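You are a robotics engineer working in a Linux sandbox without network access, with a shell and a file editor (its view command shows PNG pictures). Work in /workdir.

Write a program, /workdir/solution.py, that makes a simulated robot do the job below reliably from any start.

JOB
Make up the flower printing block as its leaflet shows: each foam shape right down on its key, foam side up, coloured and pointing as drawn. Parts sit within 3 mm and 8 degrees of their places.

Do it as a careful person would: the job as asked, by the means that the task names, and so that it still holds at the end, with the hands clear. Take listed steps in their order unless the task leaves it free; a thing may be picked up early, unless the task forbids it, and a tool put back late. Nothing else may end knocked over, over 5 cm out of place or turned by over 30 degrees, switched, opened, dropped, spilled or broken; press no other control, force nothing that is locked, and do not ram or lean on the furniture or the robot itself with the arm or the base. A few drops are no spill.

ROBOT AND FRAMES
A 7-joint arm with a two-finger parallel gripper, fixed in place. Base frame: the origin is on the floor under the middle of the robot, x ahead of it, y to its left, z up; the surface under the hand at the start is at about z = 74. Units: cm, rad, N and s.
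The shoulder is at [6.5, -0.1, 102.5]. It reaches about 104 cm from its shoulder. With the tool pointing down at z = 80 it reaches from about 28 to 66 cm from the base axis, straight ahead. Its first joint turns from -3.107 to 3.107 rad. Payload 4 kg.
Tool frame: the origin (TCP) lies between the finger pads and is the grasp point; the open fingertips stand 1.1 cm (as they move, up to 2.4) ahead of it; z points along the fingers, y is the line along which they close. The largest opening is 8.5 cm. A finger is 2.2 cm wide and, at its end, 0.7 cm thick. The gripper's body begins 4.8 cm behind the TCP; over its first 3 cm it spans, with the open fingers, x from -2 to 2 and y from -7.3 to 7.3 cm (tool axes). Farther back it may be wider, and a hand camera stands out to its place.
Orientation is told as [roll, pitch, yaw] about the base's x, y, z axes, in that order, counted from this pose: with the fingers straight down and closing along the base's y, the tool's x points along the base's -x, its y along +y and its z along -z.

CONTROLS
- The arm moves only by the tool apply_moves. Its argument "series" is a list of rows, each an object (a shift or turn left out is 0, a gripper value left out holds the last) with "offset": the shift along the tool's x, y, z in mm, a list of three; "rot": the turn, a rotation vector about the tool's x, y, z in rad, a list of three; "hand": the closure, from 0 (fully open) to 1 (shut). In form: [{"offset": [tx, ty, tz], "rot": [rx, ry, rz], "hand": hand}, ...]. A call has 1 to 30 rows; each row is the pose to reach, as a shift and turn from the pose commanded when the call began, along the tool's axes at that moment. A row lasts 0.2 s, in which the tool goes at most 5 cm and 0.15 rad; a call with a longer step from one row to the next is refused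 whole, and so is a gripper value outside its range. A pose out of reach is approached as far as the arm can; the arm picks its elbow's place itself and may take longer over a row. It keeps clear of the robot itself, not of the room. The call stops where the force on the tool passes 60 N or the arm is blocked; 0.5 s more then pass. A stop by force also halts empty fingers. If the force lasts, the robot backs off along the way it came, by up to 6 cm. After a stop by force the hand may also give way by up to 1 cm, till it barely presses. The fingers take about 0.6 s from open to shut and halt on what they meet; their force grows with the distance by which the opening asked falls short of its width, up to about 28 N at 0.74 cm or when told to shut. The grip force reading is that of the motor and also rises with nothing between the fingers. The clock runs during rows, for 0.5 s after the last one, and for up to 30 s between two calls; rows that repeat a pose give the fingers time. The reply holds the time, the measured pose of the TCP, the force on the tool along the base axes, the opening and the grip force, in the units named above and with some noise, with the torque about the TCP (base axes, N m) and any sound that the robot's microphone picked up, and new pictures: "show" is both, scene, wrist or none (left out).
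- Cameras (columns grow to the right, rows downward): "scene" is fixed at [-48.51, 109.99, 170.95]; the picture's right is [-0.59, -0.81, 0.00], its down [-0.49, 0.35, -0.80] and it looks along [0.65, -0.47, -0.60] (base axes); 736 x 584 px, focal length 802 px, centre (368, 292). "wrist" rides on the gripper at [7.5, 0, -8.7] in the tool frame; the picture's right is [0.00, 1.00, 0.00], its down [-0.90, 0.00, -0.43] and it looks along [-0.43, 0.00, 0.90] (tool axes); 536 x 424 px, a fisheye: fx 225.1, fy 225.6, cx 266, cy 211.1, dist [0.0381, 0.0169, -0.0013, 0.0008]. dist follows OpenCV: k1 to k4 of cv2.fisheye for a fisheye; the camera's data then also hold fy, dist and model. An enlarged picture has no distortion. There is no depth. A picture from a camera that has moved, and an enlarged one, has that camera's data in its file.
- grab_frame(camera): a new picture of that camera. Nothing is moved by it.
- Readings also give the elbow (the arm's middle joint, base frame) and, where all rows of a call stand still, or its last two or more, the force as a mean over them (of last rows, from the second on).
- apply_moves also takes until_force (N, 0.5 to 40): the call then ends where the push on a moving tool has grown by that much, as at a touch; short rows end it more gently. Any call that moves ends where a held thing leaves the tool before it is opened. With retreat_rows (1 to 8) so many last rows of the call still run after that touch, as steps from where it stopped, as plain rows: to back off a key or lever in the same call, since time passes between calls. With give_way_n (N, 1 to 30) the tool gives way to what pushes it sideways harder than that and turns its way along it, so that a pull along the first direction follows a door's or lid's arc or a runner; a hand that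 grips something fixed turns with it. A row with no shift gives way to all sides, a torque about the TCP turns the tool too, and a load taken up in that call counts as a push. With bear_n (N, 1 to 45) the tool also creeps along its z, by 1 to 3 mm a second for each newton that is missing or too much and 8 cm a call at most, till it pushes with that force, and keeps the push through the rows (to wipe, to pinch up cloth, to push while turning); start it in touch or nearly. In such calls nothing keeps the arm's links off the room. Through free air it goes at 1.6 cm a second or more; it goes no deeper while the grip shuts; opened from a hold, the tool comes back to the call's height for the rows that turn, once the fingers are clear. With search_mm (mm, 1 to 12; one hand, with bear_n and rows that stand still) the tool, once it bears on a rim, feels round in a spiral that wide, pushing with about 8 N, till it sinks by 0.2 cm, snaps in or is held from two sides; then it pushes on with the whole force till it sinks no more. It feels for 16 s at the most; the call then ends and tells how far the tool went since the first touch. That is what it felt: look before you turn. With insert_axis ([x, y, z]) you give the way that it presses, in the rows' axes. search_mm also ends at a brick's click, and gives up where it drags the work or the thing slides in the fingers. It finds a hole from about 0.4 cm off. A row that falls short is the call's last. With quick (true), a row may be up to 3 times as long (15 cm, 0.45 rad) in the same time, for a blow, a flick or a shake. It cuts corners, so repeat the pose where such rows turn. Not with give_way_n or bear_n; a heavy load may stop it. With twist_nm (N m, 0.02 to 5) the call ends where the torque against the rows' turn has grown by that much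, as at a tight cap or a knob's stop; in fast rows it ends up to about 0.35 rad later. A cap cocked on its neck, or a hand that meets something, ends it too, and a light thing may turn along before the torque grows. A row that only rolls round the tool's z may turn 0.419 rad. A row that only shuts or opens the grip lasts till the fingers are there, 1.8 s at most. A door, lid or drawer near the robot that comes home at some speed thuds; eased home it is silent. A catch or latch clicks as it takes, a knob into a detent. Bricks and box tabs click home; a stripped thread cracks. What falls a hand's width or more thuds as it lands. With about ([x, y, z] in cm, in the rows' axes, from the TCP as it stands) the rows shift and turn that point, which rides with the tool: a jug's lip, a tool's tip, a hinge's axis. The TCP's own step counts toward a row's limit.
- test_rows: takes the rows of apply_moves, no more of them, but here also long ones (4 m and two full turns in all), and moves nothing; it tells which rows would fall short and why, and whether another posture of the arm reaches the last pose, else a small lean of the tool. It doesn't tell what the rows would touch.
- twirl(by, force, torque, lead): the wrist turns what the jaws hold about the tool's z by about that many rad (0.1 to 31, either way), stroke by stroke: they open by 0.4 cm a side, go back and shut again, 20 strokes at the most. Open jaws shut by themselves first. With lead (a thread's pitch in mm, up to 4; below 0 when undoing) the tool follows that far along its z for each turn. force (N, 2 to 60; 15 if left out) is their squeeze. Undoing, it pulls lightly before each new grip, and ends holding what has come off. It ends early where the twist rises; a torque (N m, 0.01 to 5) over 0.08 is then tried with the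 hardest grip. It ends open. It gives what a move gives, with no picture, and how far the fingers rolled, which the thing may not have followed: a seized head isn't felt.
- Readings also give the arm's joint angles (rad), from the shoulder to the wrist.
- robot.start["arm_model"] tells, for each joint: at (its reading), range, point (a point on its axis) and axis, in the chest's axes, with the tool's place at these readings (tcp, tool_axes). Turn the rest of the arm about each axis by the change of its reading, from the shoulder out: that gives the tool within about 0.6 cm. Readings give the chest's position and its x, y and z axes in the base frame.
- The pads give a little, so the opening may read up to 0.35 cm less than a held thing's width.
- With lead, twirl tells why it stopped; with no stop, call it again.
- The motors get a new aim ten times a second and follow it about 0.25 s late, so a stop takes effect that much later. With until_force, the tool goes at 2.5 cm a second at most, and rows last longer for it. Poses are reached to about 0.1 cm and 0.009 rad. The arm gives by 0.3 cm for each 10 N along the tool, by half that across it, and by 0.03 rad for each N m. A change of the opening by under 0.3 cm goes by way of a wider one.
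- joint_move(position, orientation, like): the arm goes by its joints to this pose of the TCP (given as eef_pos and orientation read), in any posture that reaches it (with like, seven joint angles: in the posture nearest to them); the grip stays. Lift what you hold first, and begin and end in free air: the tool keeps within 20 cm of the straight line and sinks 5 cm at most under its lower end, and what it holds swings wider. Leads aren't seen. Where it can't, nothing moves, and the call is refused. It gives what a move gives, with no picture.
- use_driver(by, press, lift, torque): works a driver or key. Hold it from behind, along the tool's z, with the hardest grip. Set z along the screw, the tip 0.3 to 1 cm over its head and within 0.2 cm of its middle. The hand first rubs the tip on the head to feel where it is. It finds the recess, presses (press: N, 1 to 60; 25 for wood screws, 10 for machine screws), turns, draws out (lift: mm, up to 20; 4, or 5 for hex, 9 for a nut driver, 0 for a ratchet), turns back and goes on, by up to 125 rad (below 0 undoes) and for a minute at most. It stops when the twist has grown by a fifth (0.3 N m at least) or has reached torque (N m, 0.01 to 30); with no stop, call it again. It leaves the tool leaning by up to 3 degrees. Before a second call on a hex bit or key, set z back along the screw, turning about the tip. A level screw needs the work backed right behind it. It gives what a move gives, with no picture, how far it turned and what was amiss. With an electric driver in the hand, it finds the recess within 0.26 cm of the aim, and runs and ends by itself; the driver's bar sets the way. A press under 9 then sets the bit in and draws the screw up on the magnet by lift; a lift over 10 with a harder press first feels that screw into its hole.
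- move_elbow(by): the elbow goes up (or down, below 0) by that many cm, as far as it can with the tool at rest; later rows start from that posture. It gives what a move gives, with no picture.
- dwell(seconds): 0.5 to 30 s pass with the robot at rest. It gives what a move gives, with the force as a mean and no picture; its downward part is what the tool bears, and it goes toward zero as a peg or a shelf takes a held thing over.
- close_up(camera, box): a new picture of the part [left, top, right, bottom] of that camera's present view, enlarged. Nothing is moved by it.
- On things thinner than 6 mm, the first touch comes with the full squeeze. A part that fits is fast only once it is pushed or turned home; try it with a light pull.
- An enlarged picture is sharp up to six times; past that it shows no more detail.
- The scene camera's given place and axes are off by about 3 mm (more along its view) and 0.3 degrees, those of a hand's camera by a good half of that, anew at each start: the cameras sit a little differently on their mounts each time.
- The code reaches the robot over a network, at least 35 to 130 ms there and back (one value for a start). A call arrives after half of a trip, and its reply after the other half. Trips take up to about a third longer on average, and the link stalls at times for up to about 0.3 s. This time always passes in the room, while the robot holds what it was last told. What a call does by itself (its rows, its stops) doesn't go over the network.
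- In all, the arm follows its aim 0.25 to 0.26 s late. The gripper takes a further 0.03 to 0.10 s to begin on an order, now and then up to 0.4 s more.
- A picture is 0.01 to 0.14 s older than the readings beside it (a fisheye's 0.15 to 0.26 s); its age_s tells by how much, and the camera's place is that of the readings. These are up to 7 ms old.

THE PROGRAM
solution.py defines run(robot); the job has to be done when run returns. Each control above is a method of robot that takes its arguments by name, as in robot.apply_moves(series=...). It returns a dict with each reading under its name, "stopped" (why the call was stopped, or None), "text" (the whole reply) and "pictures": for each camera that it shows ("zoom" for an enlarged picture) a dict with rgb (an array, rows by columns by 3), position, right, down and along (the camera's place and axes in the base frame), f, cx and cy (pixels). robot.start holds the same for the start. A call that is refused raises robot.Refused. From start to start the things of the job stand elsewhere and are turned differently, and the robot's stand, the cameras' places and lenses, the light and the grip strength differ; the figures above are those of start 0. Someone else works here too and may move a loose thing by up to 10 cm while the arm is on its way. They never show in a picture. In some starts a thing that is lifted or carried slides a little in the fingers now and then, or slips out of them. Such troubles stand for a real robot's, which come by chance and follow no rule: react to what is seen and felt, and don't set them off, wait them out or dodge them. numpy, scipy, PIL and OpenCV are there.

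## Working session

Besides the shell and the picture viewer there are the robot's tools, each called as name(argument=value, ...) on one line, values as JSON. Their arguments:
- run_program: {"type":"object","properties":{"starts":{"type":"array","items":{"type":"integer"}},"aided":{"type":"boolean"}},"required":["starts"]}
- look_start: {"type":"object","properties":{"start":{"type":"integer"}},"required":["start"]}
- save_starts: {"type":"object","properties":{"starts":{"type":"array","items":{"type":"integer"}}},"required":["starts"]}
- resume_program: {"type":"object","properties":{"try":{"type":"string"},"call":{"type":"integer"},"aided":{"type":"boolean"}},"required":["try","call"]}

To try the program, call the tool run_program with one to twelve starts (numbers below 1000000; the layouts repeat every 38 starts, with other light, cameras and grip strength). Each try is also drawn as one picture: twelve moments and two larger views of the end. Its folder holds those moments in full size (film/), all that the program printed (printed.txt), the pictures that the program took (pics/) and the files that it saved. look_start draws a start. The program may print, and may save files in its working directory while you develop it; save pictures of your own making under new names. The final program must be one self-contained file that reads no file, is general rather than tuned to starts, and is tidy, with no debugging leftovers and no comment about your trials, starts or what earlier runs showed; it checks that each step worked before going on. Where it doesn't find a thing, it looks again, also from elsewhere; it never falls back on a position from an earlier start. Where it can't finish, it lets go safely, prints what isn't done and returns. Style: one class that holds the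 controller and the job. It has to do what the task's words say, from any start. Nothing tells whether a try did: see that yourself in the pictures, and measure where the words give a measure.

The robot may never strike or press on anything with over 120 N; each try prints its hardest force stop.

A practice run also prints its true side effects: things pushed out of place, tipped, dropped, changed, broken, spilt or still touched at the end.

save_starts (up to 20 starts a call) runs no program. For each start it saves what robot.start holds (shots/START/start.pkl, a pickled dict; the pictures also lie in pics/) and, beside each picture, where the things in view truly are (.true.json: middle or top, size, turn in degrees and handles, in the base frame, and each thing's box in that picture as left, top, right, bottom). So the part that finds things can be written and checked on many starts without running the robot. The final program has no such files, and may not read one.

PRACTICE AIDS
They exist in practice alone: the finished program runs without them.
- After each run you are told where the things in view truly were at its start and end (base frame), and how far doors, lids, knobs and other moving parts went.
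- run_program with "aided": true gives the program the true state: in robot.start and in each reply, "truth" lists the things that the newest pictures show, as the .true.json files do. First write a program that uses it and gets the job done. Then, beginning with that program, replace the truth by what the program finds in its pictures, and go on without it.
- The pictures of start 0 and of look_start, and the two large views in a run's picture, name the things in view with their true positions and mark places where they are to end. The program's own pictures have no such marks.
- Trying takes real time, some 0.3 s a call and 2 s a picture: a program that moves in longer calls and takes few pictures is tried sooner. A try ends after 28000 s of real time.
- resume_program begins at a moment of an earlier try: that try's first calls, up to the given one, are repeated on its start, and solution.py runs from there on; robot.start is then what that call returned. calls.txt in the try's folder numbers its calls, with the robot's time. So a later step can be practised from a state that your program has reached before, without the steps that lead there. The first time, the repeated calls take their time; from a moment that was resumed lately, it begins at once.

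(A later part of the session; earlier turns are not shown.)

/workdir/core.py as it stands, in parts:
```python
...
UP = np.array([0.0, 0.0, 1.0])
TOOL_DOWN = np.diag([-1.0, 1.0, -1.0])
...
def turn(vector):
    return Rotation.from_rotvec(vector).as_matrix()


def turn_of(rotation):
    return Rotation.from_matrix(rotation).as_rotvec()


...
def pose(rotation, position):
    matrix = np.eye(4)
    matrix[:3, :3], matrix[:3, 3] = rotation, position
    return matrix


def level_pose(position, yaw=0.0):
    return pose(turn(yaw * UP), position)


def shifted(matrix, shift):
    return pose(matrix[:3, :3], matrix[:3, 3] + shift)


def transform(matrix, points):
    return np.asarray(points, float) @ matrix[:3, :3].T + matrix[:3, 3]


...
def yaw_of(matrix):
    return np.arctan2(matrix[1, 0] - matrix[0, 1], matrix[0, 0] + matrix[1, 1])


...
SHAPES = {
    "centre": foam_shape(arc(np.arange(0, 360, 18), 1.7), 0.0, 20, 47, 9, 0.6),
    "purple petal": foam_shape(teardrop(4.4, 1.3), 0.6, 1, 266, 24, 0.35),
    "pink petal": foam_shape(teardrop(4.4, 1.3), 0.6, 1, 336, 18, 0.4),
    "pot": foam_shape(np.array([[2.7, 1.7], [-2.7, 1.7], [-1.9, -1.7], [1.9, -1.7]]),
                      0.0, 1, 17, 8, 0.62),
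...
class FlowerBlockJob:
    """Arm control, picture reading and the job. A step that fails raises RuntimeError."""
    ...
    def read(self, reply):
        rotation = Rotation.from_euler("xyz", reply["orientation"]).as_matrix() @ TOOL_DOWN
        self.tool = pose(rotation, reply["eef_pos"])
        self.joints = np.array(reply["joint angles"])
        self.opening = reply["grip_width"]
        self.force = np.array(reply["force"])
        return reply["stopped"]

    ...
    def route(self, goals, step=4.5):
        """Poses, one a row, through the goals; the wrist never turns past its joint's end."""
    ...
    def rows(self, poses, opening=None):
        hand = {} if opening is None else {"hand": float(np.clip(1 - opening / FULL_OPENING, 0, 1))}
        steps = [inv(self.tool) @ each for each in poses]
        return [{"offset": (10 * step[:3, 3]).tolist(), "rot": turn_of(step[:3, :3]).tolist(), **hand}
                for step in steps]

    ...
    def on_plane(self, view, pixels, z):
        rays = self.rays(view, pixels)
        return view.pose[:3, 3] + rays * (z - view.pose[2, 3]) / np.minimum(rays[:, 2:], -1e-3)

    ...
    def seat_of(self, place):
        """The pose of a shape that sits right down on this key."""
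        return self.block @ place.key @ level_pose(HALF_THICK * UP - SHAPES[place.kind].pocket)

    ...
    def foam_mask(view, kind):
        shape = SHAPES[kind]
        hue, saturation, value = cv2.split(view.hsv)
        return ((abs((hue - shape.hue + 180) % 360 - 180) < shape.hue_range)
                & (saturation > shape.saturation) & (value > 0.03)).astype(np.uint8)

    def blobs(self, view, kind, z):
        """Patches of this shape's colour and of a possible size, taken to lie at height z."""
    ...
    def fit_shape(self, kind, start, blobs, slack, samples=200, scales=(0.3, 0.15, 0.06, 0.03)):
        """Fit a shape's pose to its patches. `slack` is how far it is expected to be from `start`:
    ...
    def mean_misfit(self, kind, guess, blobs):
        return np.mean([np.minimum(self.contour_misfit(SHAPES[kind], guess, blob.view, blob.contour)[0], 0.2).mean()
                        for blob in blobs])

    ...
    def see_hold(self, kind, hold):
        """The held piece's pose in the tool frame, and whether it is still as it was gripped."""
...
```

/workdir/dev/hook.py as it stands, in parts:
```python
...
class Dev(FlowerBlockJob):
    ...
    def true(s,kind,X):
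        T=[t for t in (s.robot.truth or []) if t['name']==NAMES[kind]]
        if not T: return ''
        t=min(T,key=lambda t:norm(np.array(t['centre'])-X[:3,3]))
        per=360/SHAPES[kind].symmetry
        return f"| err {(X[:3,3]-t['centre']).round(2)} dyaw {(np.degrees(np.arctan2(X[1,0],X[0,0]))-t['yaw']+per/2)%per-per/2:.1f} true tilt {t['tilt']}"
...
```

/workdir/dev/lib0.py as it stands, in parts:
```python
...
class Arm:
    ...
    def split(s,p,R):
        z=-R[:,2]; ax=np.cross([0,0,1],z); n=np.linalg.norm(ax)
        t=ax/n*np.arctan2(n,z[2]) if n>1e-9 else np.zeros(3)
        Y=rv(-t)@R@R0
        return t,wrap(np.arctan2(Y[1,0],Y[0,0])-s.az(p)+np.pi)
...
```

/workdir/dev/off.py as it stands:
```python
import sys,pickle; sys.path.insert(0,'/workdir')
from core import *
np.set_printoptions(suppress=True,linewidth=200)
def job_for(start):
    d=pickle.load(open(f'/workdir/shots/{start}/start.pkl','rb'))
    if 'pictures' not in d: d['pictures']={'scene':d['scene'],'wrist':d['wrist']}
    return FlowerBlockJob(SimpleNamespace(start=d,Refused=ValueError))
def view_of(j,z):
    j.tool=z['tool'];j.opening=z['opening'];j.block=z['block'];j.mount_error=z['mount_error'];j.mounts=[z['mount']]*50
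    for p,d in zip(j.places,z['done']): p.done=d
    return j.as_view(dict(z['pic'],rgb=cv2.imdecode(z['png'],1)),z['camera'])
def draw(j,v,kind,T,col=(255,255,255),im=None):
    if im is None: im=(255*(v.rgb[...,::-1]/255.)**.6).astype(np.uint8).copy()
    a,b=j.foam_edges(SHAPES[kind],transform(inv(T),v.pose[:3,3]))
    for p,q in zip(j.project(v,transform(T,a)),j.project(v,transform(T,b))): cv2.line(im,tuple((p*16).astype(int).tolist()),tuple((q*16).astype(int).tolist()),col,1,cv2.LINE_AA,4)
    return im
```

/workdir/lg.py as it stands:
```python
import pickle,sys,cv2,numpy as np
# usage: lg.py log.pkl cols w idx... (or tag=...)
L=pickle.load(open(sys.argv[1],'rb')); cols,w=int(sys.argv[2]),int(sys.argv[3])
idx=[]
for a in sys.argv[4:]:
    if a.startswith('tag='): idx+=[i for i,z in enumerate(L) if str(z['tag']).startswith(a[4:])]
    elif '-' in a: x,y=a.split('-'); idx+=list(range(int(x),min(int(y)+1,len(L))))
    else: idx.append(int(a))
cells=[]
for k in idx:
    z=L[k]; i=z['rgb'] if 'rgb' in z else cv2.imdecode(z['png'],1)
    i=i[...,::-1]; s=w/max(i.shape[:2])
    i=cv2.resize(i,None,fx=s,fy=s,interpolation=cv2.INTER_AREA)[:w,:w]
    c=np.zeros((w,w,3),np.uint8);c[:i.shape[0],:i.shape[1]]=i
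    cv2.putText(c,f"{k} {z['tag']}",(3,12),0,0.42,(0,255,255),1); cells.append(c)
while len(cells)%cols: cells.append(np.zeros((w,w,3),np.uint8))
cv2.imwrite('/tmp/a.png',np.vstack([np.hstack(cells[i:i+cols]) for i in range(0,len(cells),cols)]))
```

View /workdir/runs/009_start11/film.png

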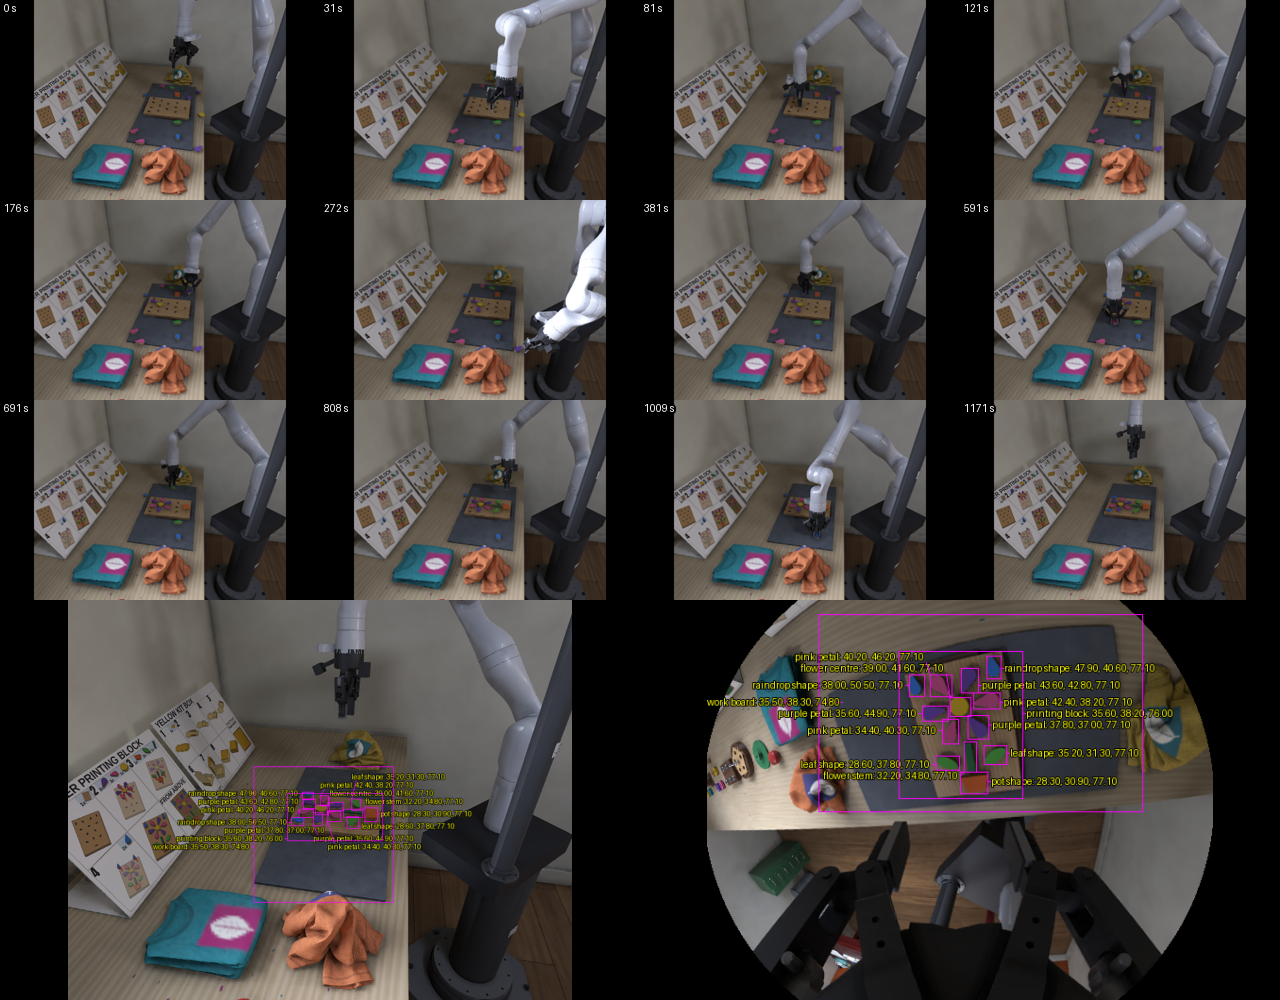

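```bash
cd /workdir && cut -c1-170 runs/009_start11/printed.txt | sed -n '121,175p' | grep -v "home gap"; ls -la runs/009_start11/ | head
```

```text
[732s c539] inspect leaf [-18.  -0.  -1.] tilt 0 flat True match 0.98 pic 150 | err [ 0.   -0.    0.02] dyaw -0.0 true tilt 0
[745s c548]   hold kept [-0.02, 0.04, 0.0, 0.0, 0.5, -0.4] free [-0.18, 0.04, 0.24, -0.0, -1.8, -0.4] [0.014 0.006] pic 152 | err [ 0.   -0.09 -0.01] dyaw 0.3 true tilt 0
[749s c550]   press gap -0.02 dxy [0.07 0.06] F [-1.6 -0.4  4.2]
[757s c557]   check leaf [ 0.092 -0.057  0.004  0.009]
[759s c559]   block change True [-0.06  0.03] 0.05
[762s c561] inspect stem [23.9 -6.6 -1. ] tilt 0 flat True match 0.98 pic 156 | err [-0.01 -0.05  0.02] dyaw 0.7 true tilt 0
[775s c570]   hold kept [-0.01, 0.06, 0.0, -0.0, 0.0, -1.3] free [-0.18, 0.06, 0.37, -0.4, -0.4, -0.7] [0.088 0.061] pic 158 | err [ 0.07 -0.09  0.1 ] dyaw 1.6 true tilt 
[784s c576]   set down, lean 1
[785s c578] inspect stem [15.5 -4.7 -0.9] tilt 0 flat True match 0.98 pic 159 | err [-0.02 -0.01  0.02] dyaw 0.4 true tilt 0
[795s c587]   hold kept [-0.05, 0.05, 0.0, -0.0, 0.5, -0.9] free [-0.2, 0.06, 0.24, -1.0, -0.9, -0.7] [0.066 0.056] pic 161 | err [-0.02 -0.05 -0.11] dyaw 1.1 true tilt 1
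[799s c589]   press gap -0.01 dxy [-0.06 -0.01] F [ 1.6 -2.3  3. ]
[808s c596]   check stem [ 0.054 -0.007  0.012  0.288]
[817s c604] inspect stem [ 0.1 -4.8  0.6] tilt 18 flat False match 0.96 pic 165 | err [ 0.12 -0.1  -0.02] dyaw 0.6 true tilt 0
[817s c604]   plan n11 cost 4.71 w 1.40 open 2.1 direct False lean 11 cpu 0.5
[820s c607]   confirm tilt 16 flat False match 0.96 | err [ 0.12 -0.1  -0.  ] dyaw 0.5 true tilt 0
[826s c612]   hold kept [0.01, 0.14, 0.0, 0.1, 0.1, -1.3] free [-0.16, 0.13, 0.28, 2.4, -1.2, -0.6] [0.076 0.065] pic 169 | err [ 0.08 -0.13  0.06] dyaw 0.9 true tilt 4
[835s c618]   set down, lean 5
[837s c620] inspect stem [15.5 -4.9 -0.9] tilt 0 flat True match 0.98 pic 170 | err [ 0.07 -0.04  0.02] dyaw 0.0 true tilt 0
[847s c629]   hold kept [-0.09, 0.06, 0.0, 0.0, 0.3, -0.5] free [-0.23, 0.06, 0.25, -0.2, -0.8, -0.2] [0.07  0.055] pic 172 | err [-0.02 -0.12 -0.03] dyaw 0.8 true tilt 0
[850s c631]   press gap 0.48 dxy [0.01 0.11] F [ 0.9 -1.3  0.8]
   search: stopped in row 3: it sank and bears again, or is held from two sides; the commanded pose is now the measured one
[862s c632]   search gap -0.01 dxy [0.08 0.31] F [-0.7 -0.2 -0.6]
[871s c639]   check stem [0.308 0.051 0.003 0.283]
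[872s c641]   block change True [-0.18  0.29] -0.04
[879s c647] inspect stem [ 0.1 -4.8  0.7] tilt 18 flat False match 0.96 pic 176 | err [ 0.08 -0.15  0.03] dyaw 0.4 true tilt 0
[879s c647]   plan n11 cost 4.45 w 1.40 open 2.8 direct False lean 4 cpu 0.5
[883s c650]   confirm tilt 18 flat False match 0.95 | err [ 0.08 -0.16  0.04] dyaw 0.4 true tilt 0
[889s c655]   hold kept [-0.07, 0.16, 0.0, 0.1, 0.0, -1.2] free [-0.32, 0.17, 0.36, 1.8, -2.8, -0.4] [0.085 0.075] pic 180 | err [ 0.11 -0.09 -0.02] dyaw 1.3 true tilt 3
[897s c661]   set down, lean 15
[899s c663] inspect stem [15.5 -5.  -0.9] tilt 0 flat True match 0.98 pic 181 | err [ 0.08 -0.05  0.02] dyaw 0.4 true tilt 0
[908s c672]   hold kept [-0.0, 0.06, 0.0, 0.0, 0.1, -1.3] free [-0.19, 0.06, 0.36, -0.2, -1.0, -0.7] [0.082 0.059] pic 183 | err [ 0.02 -0.1   0.1 ] dyaw 1.3 true tilt 1
[917s c678]   set down, lean 1
[919s c680] inspect stem [15.6 -4.8 -0.9] tilt 0 flat True match 0.98 pic 184 | err [ 0.05 -0.05  0.02] dyaw 0.5 true tilt 0
[928s c689]   hold kept [-0.24, 0.06, 0.0, 0.0, 0.1, -1.2] free [-0.36, 0.06, 0.26, -0.2, -0.2, -0.9] [0.078 0.059] pic 186 | err [-0.01 -0.08 -0.  ] dyaw 0.5 true tilt 1
[938s c695]   set down, lean 0
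[939s c697] inspect stem [15.6 -4.8 -0.9] tilt 0 flat True match 0.99 pic 187 | err [-0.05 -0.05  0.02] dyaw 0.2 true tilt 0
[949s c706]   hold kept [0.01, 0.05, 0.0, -0.0, 0.6, -1.2] free [-0.16, 0.06, 0.27, -0.5, -1.5, -0.9] [0.069 0.059] pic 189 | err [ 0.04 -0.06 -0.04] dyaw 0.5 true tilt 1
[952s c708]   press gap 0.59 dxy [-0.05  0.06] F [-0.5  0.1  0.3]
   search: stopped in row 3: it sank and bears again, or is held from two sides; the commanded pose is now the measured one
[956s c709]   search gap -0.01 dxy [ 0.03 -0.18] F [1.7 0.1 0.3]
[965s c716]   check stem [ 0.282 -0.008  0.017  0.29 ]
[966s c718]   block change True [ 0.16 -0.02] 0.33
[976s c724] inspect raindrop [-23.8  -8.5  -1.1] tilt 1 flat False match 0.98 pic 193 | err [ 0.02 -0.07 -0.09] dyaw 0.0 true tilt 0
[976s c724]   plan n20 cost 2.24 w 2.17 open 3.6 direct False lean 1 cpu 0.1
[981s c727]   confirm tilt 0 flat True match 0.95 | err [ 0.01 -0.06  0.02] dyaw 0.3 true tilt 0
[987s c732]   hold kept [-0.09, 0.04, 0.0, 0.0, 0.4, 0.3] free [-0.12, 0.04, 0.05, 0.3, 0.8, 0.2] [0.012 0.009] pic 197 | err [-0.04 -0.04 -0.  ] dyaw -0.0 true tilt 0
[996s c738]   set down, lean 0
[1002s c744] inspect raindrop [-22.9  -7.4  -0.9] tilt 0 flat True match 0.97 pic 198 | err [-0.03  0.02  0.02] dyaw -0.1 true tilt 0
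[1019s c754]   hold kept [-0.08, 0.05, 0.0, 0.0, 0.4, 0.1] free [-0.08, 0.05, 0.03, 0.1, 1.3, 0.2] [0.011 0.007] pic 202 | err [-0.01  0.03 -0.07] dyaw 0.2 true tilt 0
[1023s c756]   press gap -0.01 dxy [-0.    0.06] F [0.9 2.7 1.1]
total 69308
drwxr-xr-x 4 agent agent     4096 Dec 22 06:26 .
drwxr-xr-x 9 agent agent     4096 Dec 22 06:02 ..
-rw-r--r-- 1 agent agent    19866 Jan  1  1970 calls.txt
drwxr-xr-x 2 agent agent     4096 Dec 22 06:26 film
-rw-r--r-- 1 agent agent  1318920 Jan  1  1970 film.png
-rw-r--r-- 1 agent agent 69498083 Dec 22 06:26 log.pkl
drwxr-xr-x 2 agent agent    20480 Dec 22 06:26 pics
-rw-r--r-- 1 agent agent    20223 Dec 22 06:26 printed.txt
-rw-r--r-- 1 agent agent    65549 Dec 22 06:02 solution.py
```

```bash
cd /workdir && python lg.py runs/009_start11/log.pkl 4 330 17 18 19 20 28 36 37 38 114 137 143 149
```

```text
(no output)
```

View /tmp/a.png

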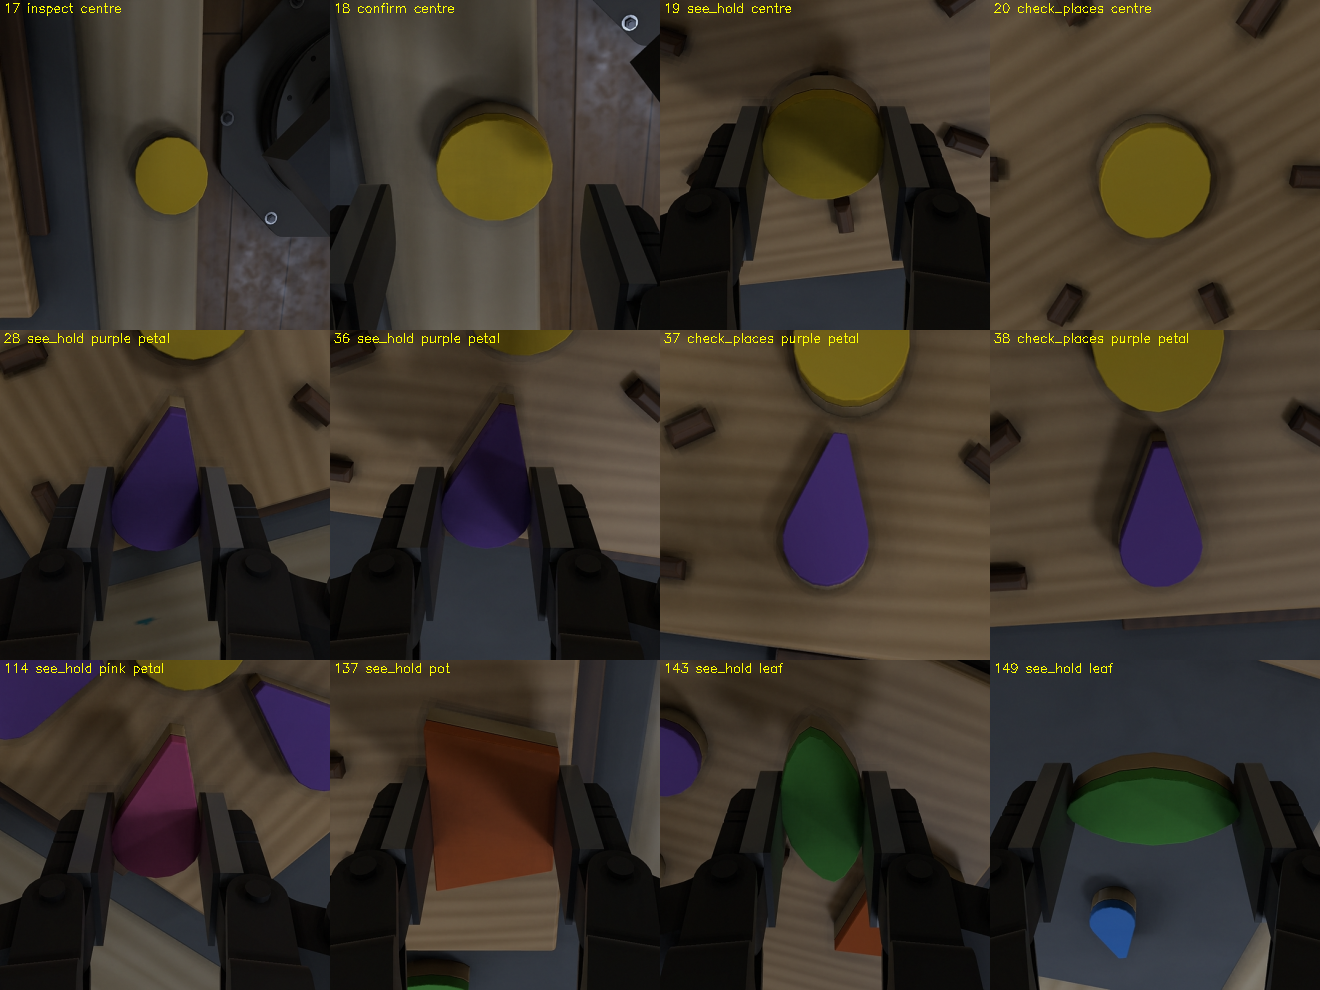

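```bash
cd /workdir/dev && cat > t3.py <<'EOF'
from off import *
L=pickle.load(open('/workdir/runs/009_start11/log.pkl','rb'))
j=job_for(11); ims=[]
for k in (158,161,162,163,68,69):
    z=L[k]; v=view_of(j,z)
    if 'hold' in z: T=v.tool@z['hold']; kind=z['kind']
    else:
        p=j.places[10 if k>100 else 3]; T=j.seat_of(p); kind=p.kind
    im=(255*(v.rgb[...,::-1]/255.)**.5).astype(np.uint8).copy()
    m=j.foam_mask(v,kind)*(1-v.hidden); cs=cv2.findContours(m,cv2.RETR_LIST,cv2.CHAIN_APPROX_NONE)[0]
    cv2.drawContours(im,cs,-1,(0,0,255),1)
    ims.append(draw(j,v,kind,T,im=im)[:,68:468])
cv2.imwrite('/tmp/a.png',np.vstack([np.hstack(ims[:3]),np.hstack(ims[3:])]))
EOF
python t3.py
```

```text
(no output)
```

View /tmp/a.png

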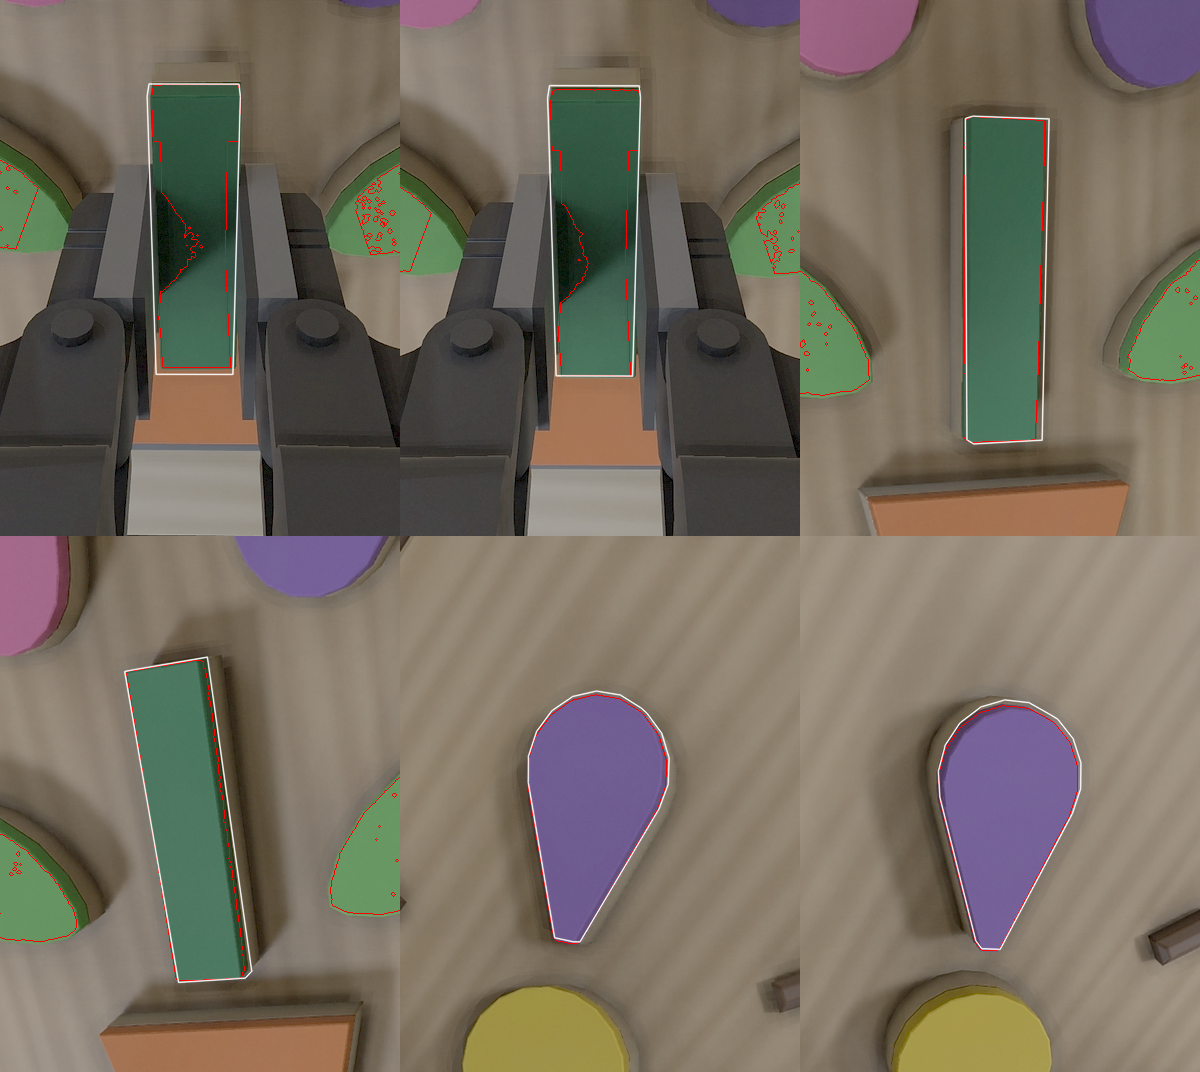

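```bash
cd /workdir
cat core.py > solution.py && cat >> solution.py <<'EOF'

def run(robot):
    np.set_printoptions(suppress=True,linewidth=200)
    j=FlowerBlockJob(robot); j.block=level_pose([35.7,38.5,76.5],-np.pi/4)
    C=[j.tool.copy()]
    def go(poses,tag,**kw):
        t=j.tool; j.tool=C[0]; rows=j.rows(poses); j.tool=t
        r=robot.apply_moves(series=rows,**kw); j.read(r); C[0]=poses[-1]; rep(tag)
    def rep(tag): print(tag,(j.tool[:3,3]-C[0][:3,3]).round(3),(1e3*turn_of(j.tool[:3,:3]@C[0][:3,:3].T)).round(1))
    rng=np.random.default_rng(0)
    for n in range(4):
        G=pose(turn(rng.uniform(-2,2)*UP+.8*UP-np.pi*UP)@TOOL_DOWN,[35+rng.uniform(-8,8),38+rng.uniform(-8,8),82])
        go(j.route([shifted(G,4*UP)])[:30],'far')
        go(j.route([G])+[G],'down')
        j.read(robot.dwell(seconds=1.5)); rep(' dwell')
        for i in range(3):
            G2=shifted(C[0],G[:3,3]-j.tool[:3,3]); go([G2,G2],' corr'); print('   left',(j.tool[:3,3]-G[:3,3]).round(3))
        go([shifted(C[0],-.1*i*UP) for i in range(1,11)],' feel',until_force=6)
EOF
```

```text
(no output)
```

run_program(starts=[11], aided=true)

```text
start 11: the program ran to its end; ended at 49 s after 28 calls; force stops 0; side effects: none; picture: runs/010_start11/film.png
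truly, at the start (base frame, cm): flower centre middle [19.8, 26.0, 74.6], turned -21.0 degrees; pink petal middle [59.5, 26.4, 75.5], turned -122.0 degrees; purple petal middle [2.1, 45.4, 74.6], turned 95.0 degrees; pink petal middle [28.9, 64.8, 75.5], turned 99.0 degrees; purple petal middle [36.4, 21.3, 75.5], turned -56.0 degrees; pink petal middle [20.8, 66.1, 75.5], turned -116.0 degrees; purple petal middle [39.5, 10.0, 74.6], turned 159.0 degrees; flower stem middle [47.9, 16.8, 75.5], turned -47.0 degrees; leaf shape middle [21.8, 42.4, 75.5], turned -118.0 degrees; leaf shape middle [53.5, 21.9, 75.5], turned 20.0 degrees; pot shape middle [44.2, 24.4, 75.5], turned -40.0 degrees; raindrop shape middle [12.8, 49.1, 75.5], turned -18.0 degrees; raindrop shape middle [57.2, 41.7, 74.6], turned 126.0 degrees; printing block middle [35.7, 38.5, 76.0], turned -45.0 degrees; work board middle [35.7, 38.5, 74.8], turned -45.0 degrees
truly, at the end (base frame, cm): flower centre middle [19.8, 26.0, 74.6], turned -21.0 degrees; pink petal middle [59.5, 26.4, 75.5], turned -122.0 degrees; purple petal middle [2.1, 45.4, 74.6], turned 95.0 degrees; pink petal middle [28.9, 64.8, 75.5], turned 99.0 degrees; purple petal middle [36.4, 21.3, 75.5], turned -56.0 degrees; pink petal middle [20.8, 66.1, 75.5], turned -116.0 degrees; purple petal middle [39.5, 10.0, 74.6], turned 159.0 degrees; flower stem middle [47.9, 16.8, 75.5], turned -47.0 degrees; leaf shape middle [21.8, 42.4, 75.5], turned -118.0 degrees; leaf shape middle [53.5, 21.9, 75.5], turned 20.0 degrees; pot shape middle [44.2, 24.4, 75.5], turned -40.0 degrees; raindrop shape middle [12.8, 49.1, 75.5], turned -18.0 degrees; raindrop shape middle [57.2, 41.7, 74.6], turned 126.0 degrees; printing block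 middle [35.7, 38.5, 76.0], turned -45.0 degrees; work board middle [35.7, 38.5, 74.8], turned -45.0 degrees; yellow t-shirt middle [62.5, 8.2, 77.2], its own corners (two of the hem, then the upper outer ends) [[58.7, 7.5, 74.1], [60.1, 6.1, 74.3], [70.0, 2.9, 74.1], [53.6, 8.0, 74.6]], the middle of its top edge [68.0, 18.5, 74.4], 21% lying open
far [-0.017 -0.016  0.03 ] [-2.   0.4  2.7]
down [-0.037  0.024  0.03 ] [-2.   0.4  2.7]
 dwell [-0.027  0.034  0.04 ] [-2.   0.4  2.7]
 corr [-0.053  0.069  0.09 ] [-2.   0.4  2.7]
   left [-0.027  0.034  0.05 ]
 corr [-0.04  -0.037 -0.02 ] [-2.   0.4  2.7]
   left [ 0.013 -0.106 -0.11 ]
 corr [-0.106 -0.082  0.01 ] [-2.   0.4  2.7]
   left [-0.067 -0.046  0.03 ]
 feel [-0.026 -0.032 -0.02 ] [-2.9  0.7  2.7]
far [-0.102 -0.034 -0.11 ] [-2.4 -4.4  1.3]
down [-0.052 -0.144 -0.01 ] [-0.5 -3.6  2.3]
 dwell [-0.062 -0.154 -0.01 ] [-0.5 -3.6  2.3]
 corr [-0.115 -0.118 -0.15 ] [-1.4 -4.   2.3]
   left [-0.052  0.036 -0.14 ]
 corr [-0.057 -0.032 -0.02 ] [-0.5 -3.6  4.3]
   left [0.058 0.086 0.13 ]
 corr [-0.069 -0.046  0.01 ] [-0.5 -3.6  2.3]
   left [-0.012 -0.014  0.03 ]
 feel [-0.019 -0.056 -0.   ] [-0.5 -3.6  2.3]
far [-0.052 -0.018 -0.06 ] [ 1.9 -0.7  3. ]
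down [-0.162 -0.048 -0.26 ] [0. 0. 2.]
 dwell [-0.152 -0.048 -0.23 ] [ 1.9 -0.7  2. ]
 corr [-0.034 -0.086 -0.15 ] [ 1.9 -0.7  2. ]
   left [ 0.118 -0.038  0.08 ]
 corr [-0.056 -0.064 -0.11 ] [ 1.9 -0.7  2. ]
   left [-0.022  0.022  0.04 ]
 corr [-0.068 -0.042 -0.06 ] [ 1.9 -0.7  2. ]
   left [-0.012  0.022  0.05 ]
 feel [-0.018  0.048 -0.09 ] [0. 0. 2.]
far [-0.034  0.076  0.03 ] [-0.  -3.6  2.3]
down [0.046 0.136 0.09 ] [-0.6 -4.4  0.3]
 dwell [0.046 0.136 0.12 ] [-0.6 -4.4  0.3]
 corr [0.073 0.032 0.15 ] [-0.6 -4.4  0.3]
   left [ 0.026 -0.104  0.03 ]
 corr [0.009 0.039 0.04 ] [-0.6 -4.4  0.3]
   left [-0.064  0.006 -0.11 ]
 corr [0.075 0.075 0.05 ] [-0.6 -4.4  0.3]
   left [0.066 0.036 0.01 ]
 feel [ 0.015 -0.055 -0.07 ] [-0.6 -4.4  0.3]
```

```bash
cd /workdir/dev && cat > t4.py <<'EOF'
from off import *
import core
L=pickle.load(open('/workdir/runs/009_start11/log.pkl','rb'))
NAMES={'centre':'flower centre','purple petal':'purple petal','pink petal':'pink petal','pot':'pot shape','leaf':'leaf shape','stem':'flower stem','raindrop':'raindrop shape'}
j=job_for(11); out=[]
def dh(kind,hold,kept,free,m,blobs): out.append((kind,hold,kept,free,m,blobs))
j.debug_hold=dh
E=[]
for k,z in enumerate(L):
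    if 'hold' not in z: continue
    v=view_of(j,z); j.zoom=lambda *a:v; tool=v.tool
    j.see_hold(z['kind'],z['hold']); kind,hold,kept,free,m,b=out[-1]
    t=min([t for t in z['truth'] if t['name']==NAMES[kind]],key=lambda t:norm(np.array(t['centre'])-(tool@kept)[:3,3]))
    if t['tilt']>1 or kind=='stem': continue
    c=transform(inv(tool),t['centre']); ys=transform(kept,SHAPES[kind].corners)[:,1]
    per=360/SHAPES[kind].symmetry;X=tool@kept
    E.append(np.r_[kept[:3,3]-c,hold[:3,3]-c,(ys.max()+ys.min())/2,(np.degrees(yaw_of(X))-t['yaw']+per/2)%per-per/2,(inv(z['tool'])@tool)[:3,3],z['opening']-np.ptp(ys)])
E=np.array(E); print(len(E)); print(E.mean(0).round(3)); print(E.std(0).round(3))
print(L[-1]['mount'], L[-1]['mount_error'])
EOF
python t4.py
```

```text
27
[-0.057  0.034  0.045 -0.012 -0.016  0.043  0.052  0.45  -0.002 -0.008  0.005 -0.008]
[0.038 0.033 0.049 0.064 0.028 0.049 0.021 0.547 0.015 0.018 0.015 0.025]
[[ 0.00029025 -0.90277821 -0.43010629  7.50867947]
 [ 0.99999984  0.00005204  0.0005656  -0.00724694]
 [-0.00048823 -0.43010638  0.90277808 -8.66619913]
 [ 0.          0.          0.          1.        ]] [[ 0.99998978  0.0042628   0.00150631  0.10764647]
 [-0.00426326  0.99999087  0.00030165  0.103922  ]
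 [-0.00150501 -0.00030807  0.99999882 -0.09185559]
 [ 0.          0.          0.          1.        ]]
```

```bash
cd /workdir/dev && cat > t5.py <<'EOF'
from off import *
import core
L=pickle.load(open('/workdir/runs/009_start11/log.pkl','rb'))
NAMES={'centre':'flower centre','purple petal':'purple petal','pink petal':'pink petal','pot':'pot shape','leaf':'leaf shape','stem':'flower stem','raindrop':'raindrop shape'}
j=job_for(11)
def inset(shape,d):
    n0=np.roll(shape.normals,1,0); n1=shape.normals
    return shape.outline-d*(n0+n1)/(1+(n0*n1).sum(1))[:,None]
data={}
for k,z in enumerate(L):
    tg=z['tag'].split(' ',1)
    if tg[0] not in('inspect','confirm','check_places') or k>225: continue
    kind=tg[1]; v=view_of(j,z)
    mid=j.on_plane(v,np.array(v.rgb.shape[1::-1])/2,76.5)[0]
    t=min([t for t in z['truth'] if t['name']==NAMES[kind]],key=lambda t:norm(np.array(t['centre'])-mid))
    if t['tilt']>0: continue
    zc={74.6:74.65,75.5:75.55,77.1:77.15}.get(t['centre'][2])
    if zc is None: continue
    T=level_pose([*t['centre'][:2],zc-.03],np.radians(t['yaw']))
    bl=[b for b in j.blobs(v,kind,zc+.6) if norm(b.position-T[:3,3])<1.5]
    if bl: data.setdefault(kind,[]).append((T,bl[0]))
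for kind,D in data.items():
    sh=SHAPES[kind]; O=sh.outline.copy(); res={}
    for d in (0,.015,.03,.045):
      for ff in (.15,.2,.25,.3):
        sh.outline=O; sh.outline=inset(sh,d); core.FOAM_FROM=ff
        res[d,ff]=np.mean([j.mean_misfit(kind,j.fit_shape(kind,T,[b],[2,2,1e-3,1e-4,1e-4,1],100,scales=(.1,.03,.015)),[b]) for T,b in D[:10]])
    sh.outline=O; print(kind,len(D),[(k,round(v,4)) for k,v in sorted(res.items(),key=lambda e:e[1])[:3]],round(res[0,.2],4))
EOF
python t5.py
```

```text
centre 4 [((0, 0.3), np.float64(0.0111)), ((0, 0.25), np.float64(0.0114)), ((0, 0.2), np.float64(0.0124))] 0.0124
purple petal 56 [((0, 0.3), np.float64(0.0122)), ((0, 0.25), np.float64(0.0125)), ((0, 0.2), np.float64(0.0141))] 0.0141
pink petal 27 [((0, 0.25), np.float64(0.0112)), ((0, 0.3), np.float64(0.0115)), ((0, 0.2), np.float64(0.0124))] 0.0124
pot 4 [((0.015, 0.25), np.float64(0.01)), ((0, 0.3), np.float64(0.0103)), ((0.015, 0.3), np.float64(0.0103))] 0.0138
leaf 10 [((0.015, 0.25), np.float64(0.0087)), ((0.015, 0.2), np.float64(0.0092)), ((0.015, 0.3), np.float64(0.0095))] 0.0151
stem 26 [((0.015, 0.3), np.float64(0.0134)), ((0.015, 0.25), np.float64(0.0155)), ((0, 0.3), np.float64(0.017))] 0.0239
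raindrop 26 [((0, 0.25), np.float64(0.0136)), ((0, 0.2), np.float64(0.0145)), ((0, 0.3), np.float64(0.0145))] 0.0145
```

```bash
cd /workdir/dev && cat > col2.py <<'EOF'
from off import *
import json
names=['flower centre','purple petal','pink petal','pot shape','leaf shape','flower stem','raindrop shape','printing block','work board']
R={}
for i in range(28):
  j=job_for(i)
  for cam in('wrist','scene'):
    p=j.cameras[cam]; rgb=p['rgb'].astype(np.float32)
    T=json.load(open(f'/workdir/shots/{i}/pics/000_{cam}.true.json'))['things']
    row={}
    for t in T:
        if t['name'] in names and 'box' in t and t.get('tilt',0)<40:
            l,tp,r,b=t['box']; c=rgb[max(tp,0):b,max(l,0):r].reshape(-1,3)
            if len(c)<40: continue
            if t['name'] in names[:7]:
                kind=list(SHAPES)[names.index(t['name'])]; h=cv2.cvtColor(c[None]/255,cv2.COLOR_RGB2HSV)[0]
                m=(abs((h[:,0]-SHAPES[kind].hue+180)%360-180)<SHAPES[kind].hue_range*1.6)&(h[:,1]>SHAPES[kind].saturation*.8)
                if m.sum()<15: continue
                c=c[m]; c=c[h[m,1]>=np.median(h[m,1])]
            elif t['name']=='printing block':
                if r-l<50: continue
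                cx,cy=(l+r)//2,(tp+b)//2; c=rgb[cy-8:cy+8,cx-12:cx+12].reshape(-1,3)
            else: continue
            row.setdefault(t['name'],[]).append(np.median(c,0))
    R[i,cam]=row
hsv=lambda c:cv2.cvtColor(np.float32(c).reshape(1,-1,3)/255,cv2.COLOR_RGB2HSV)[0]
ref=np.median([r['printing block'][0]/r['printing block'][0][1] for r in R.values() if 'printing block' in r],0); print(ref)
for n in names[:8]:
    a=hsv([c for r in R.values() for c in r.get(n,[])])
    b=hsv([c*ref*r['printing block'][0][1]/r['printing block'][0] for r in R.values() if 'printing block' in r for c in r.get(n,[])])
    q=lambda x:np.percentile(x,[0,3,50,97,100])
    print(n[:12].ljust(12),len(a),'H',q(a[:,0]).round(),'S',q(a[:,1]).round(2),'V',q(a[:,2])[[0,2,4]].round(2),'| wb H',q(b[:,0]).round(),'S',q(b[:,1]).round(2))
EOF
python col2.py
```

```text
[1.2811784  1.         0.69194824]
flower centr 51 H [43. 43. 47. 49. 60.] S [0.76 0.77 0.8  0.87 1.  ] V [0.   0.57 0.75] | wb H [43. 44. 46. 48. 48.] S [0.76 0.77 0.8  0.87 0.9 ]
purple petal 158 H [240. 259. 266. 276. 282.] S [0.48 0.5  0.55 0.59 1.  ] V [0.   0.38 0.62] | wb H [260. 262. 267. 273. 279.] S [0.5  0.5  0.55 0.58 0.6 ]
pink petal   159 H [  0. 327. 336. 343. 345.] S [0.52 0.55 0.59 0.63 1.  ] V [0.   0.53 0.79] | wb H [  0. 331. 336. 342. 344.] S [0.56 0.57 0.59 0.62 1.  ]
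pot shape    56 H [17. 17. 19. 20. 20.] S [0.74 0.75 0.78 0.82 0.84] V [0.31 0.46 0.65] | wb H [18. 18. 18. 19. 19.] S [0.76 0.76 0.78 0.81 0.81]
leaf shape   110 H [ 95. 100. 108. 116. 120.] S [0.53 0.55 0.59 0.67 1.  ] V [0.   0.37 0.59] | wb H [ 95. 103. 108. 112. 113.] S [0.54 0.56 0.58 0.65 0.76]
flower stem  44 H [126. 127. 134. 143. 144.] S [0.44 0.46 0.51 0.57 0.58] V [0.14 0.23 0.32] | wb H [126. 126. 135. 138. 138.] S [0.43 0.46 0.51 0.55 0.56]
raindrop sha 86 H [213. 213. 215. 218. 219.] S [0.54 0.57 0.68 0.73 0.74] V [0.2  0.45 0.7 ] | wb H [212. 212. 216. 218. 219.] S [0.56 0.63 0.69 0.72 0.74]
printing blo 38 H [28. 29. 31. 35. 35.] S [0.35 0.38 0.46 0.54 0.54] V [0.29 0.41 0.61] | wb H [31. 31. 31. 31. 31.] S [0.46 0.46 0.46 0.46 0.46]
```

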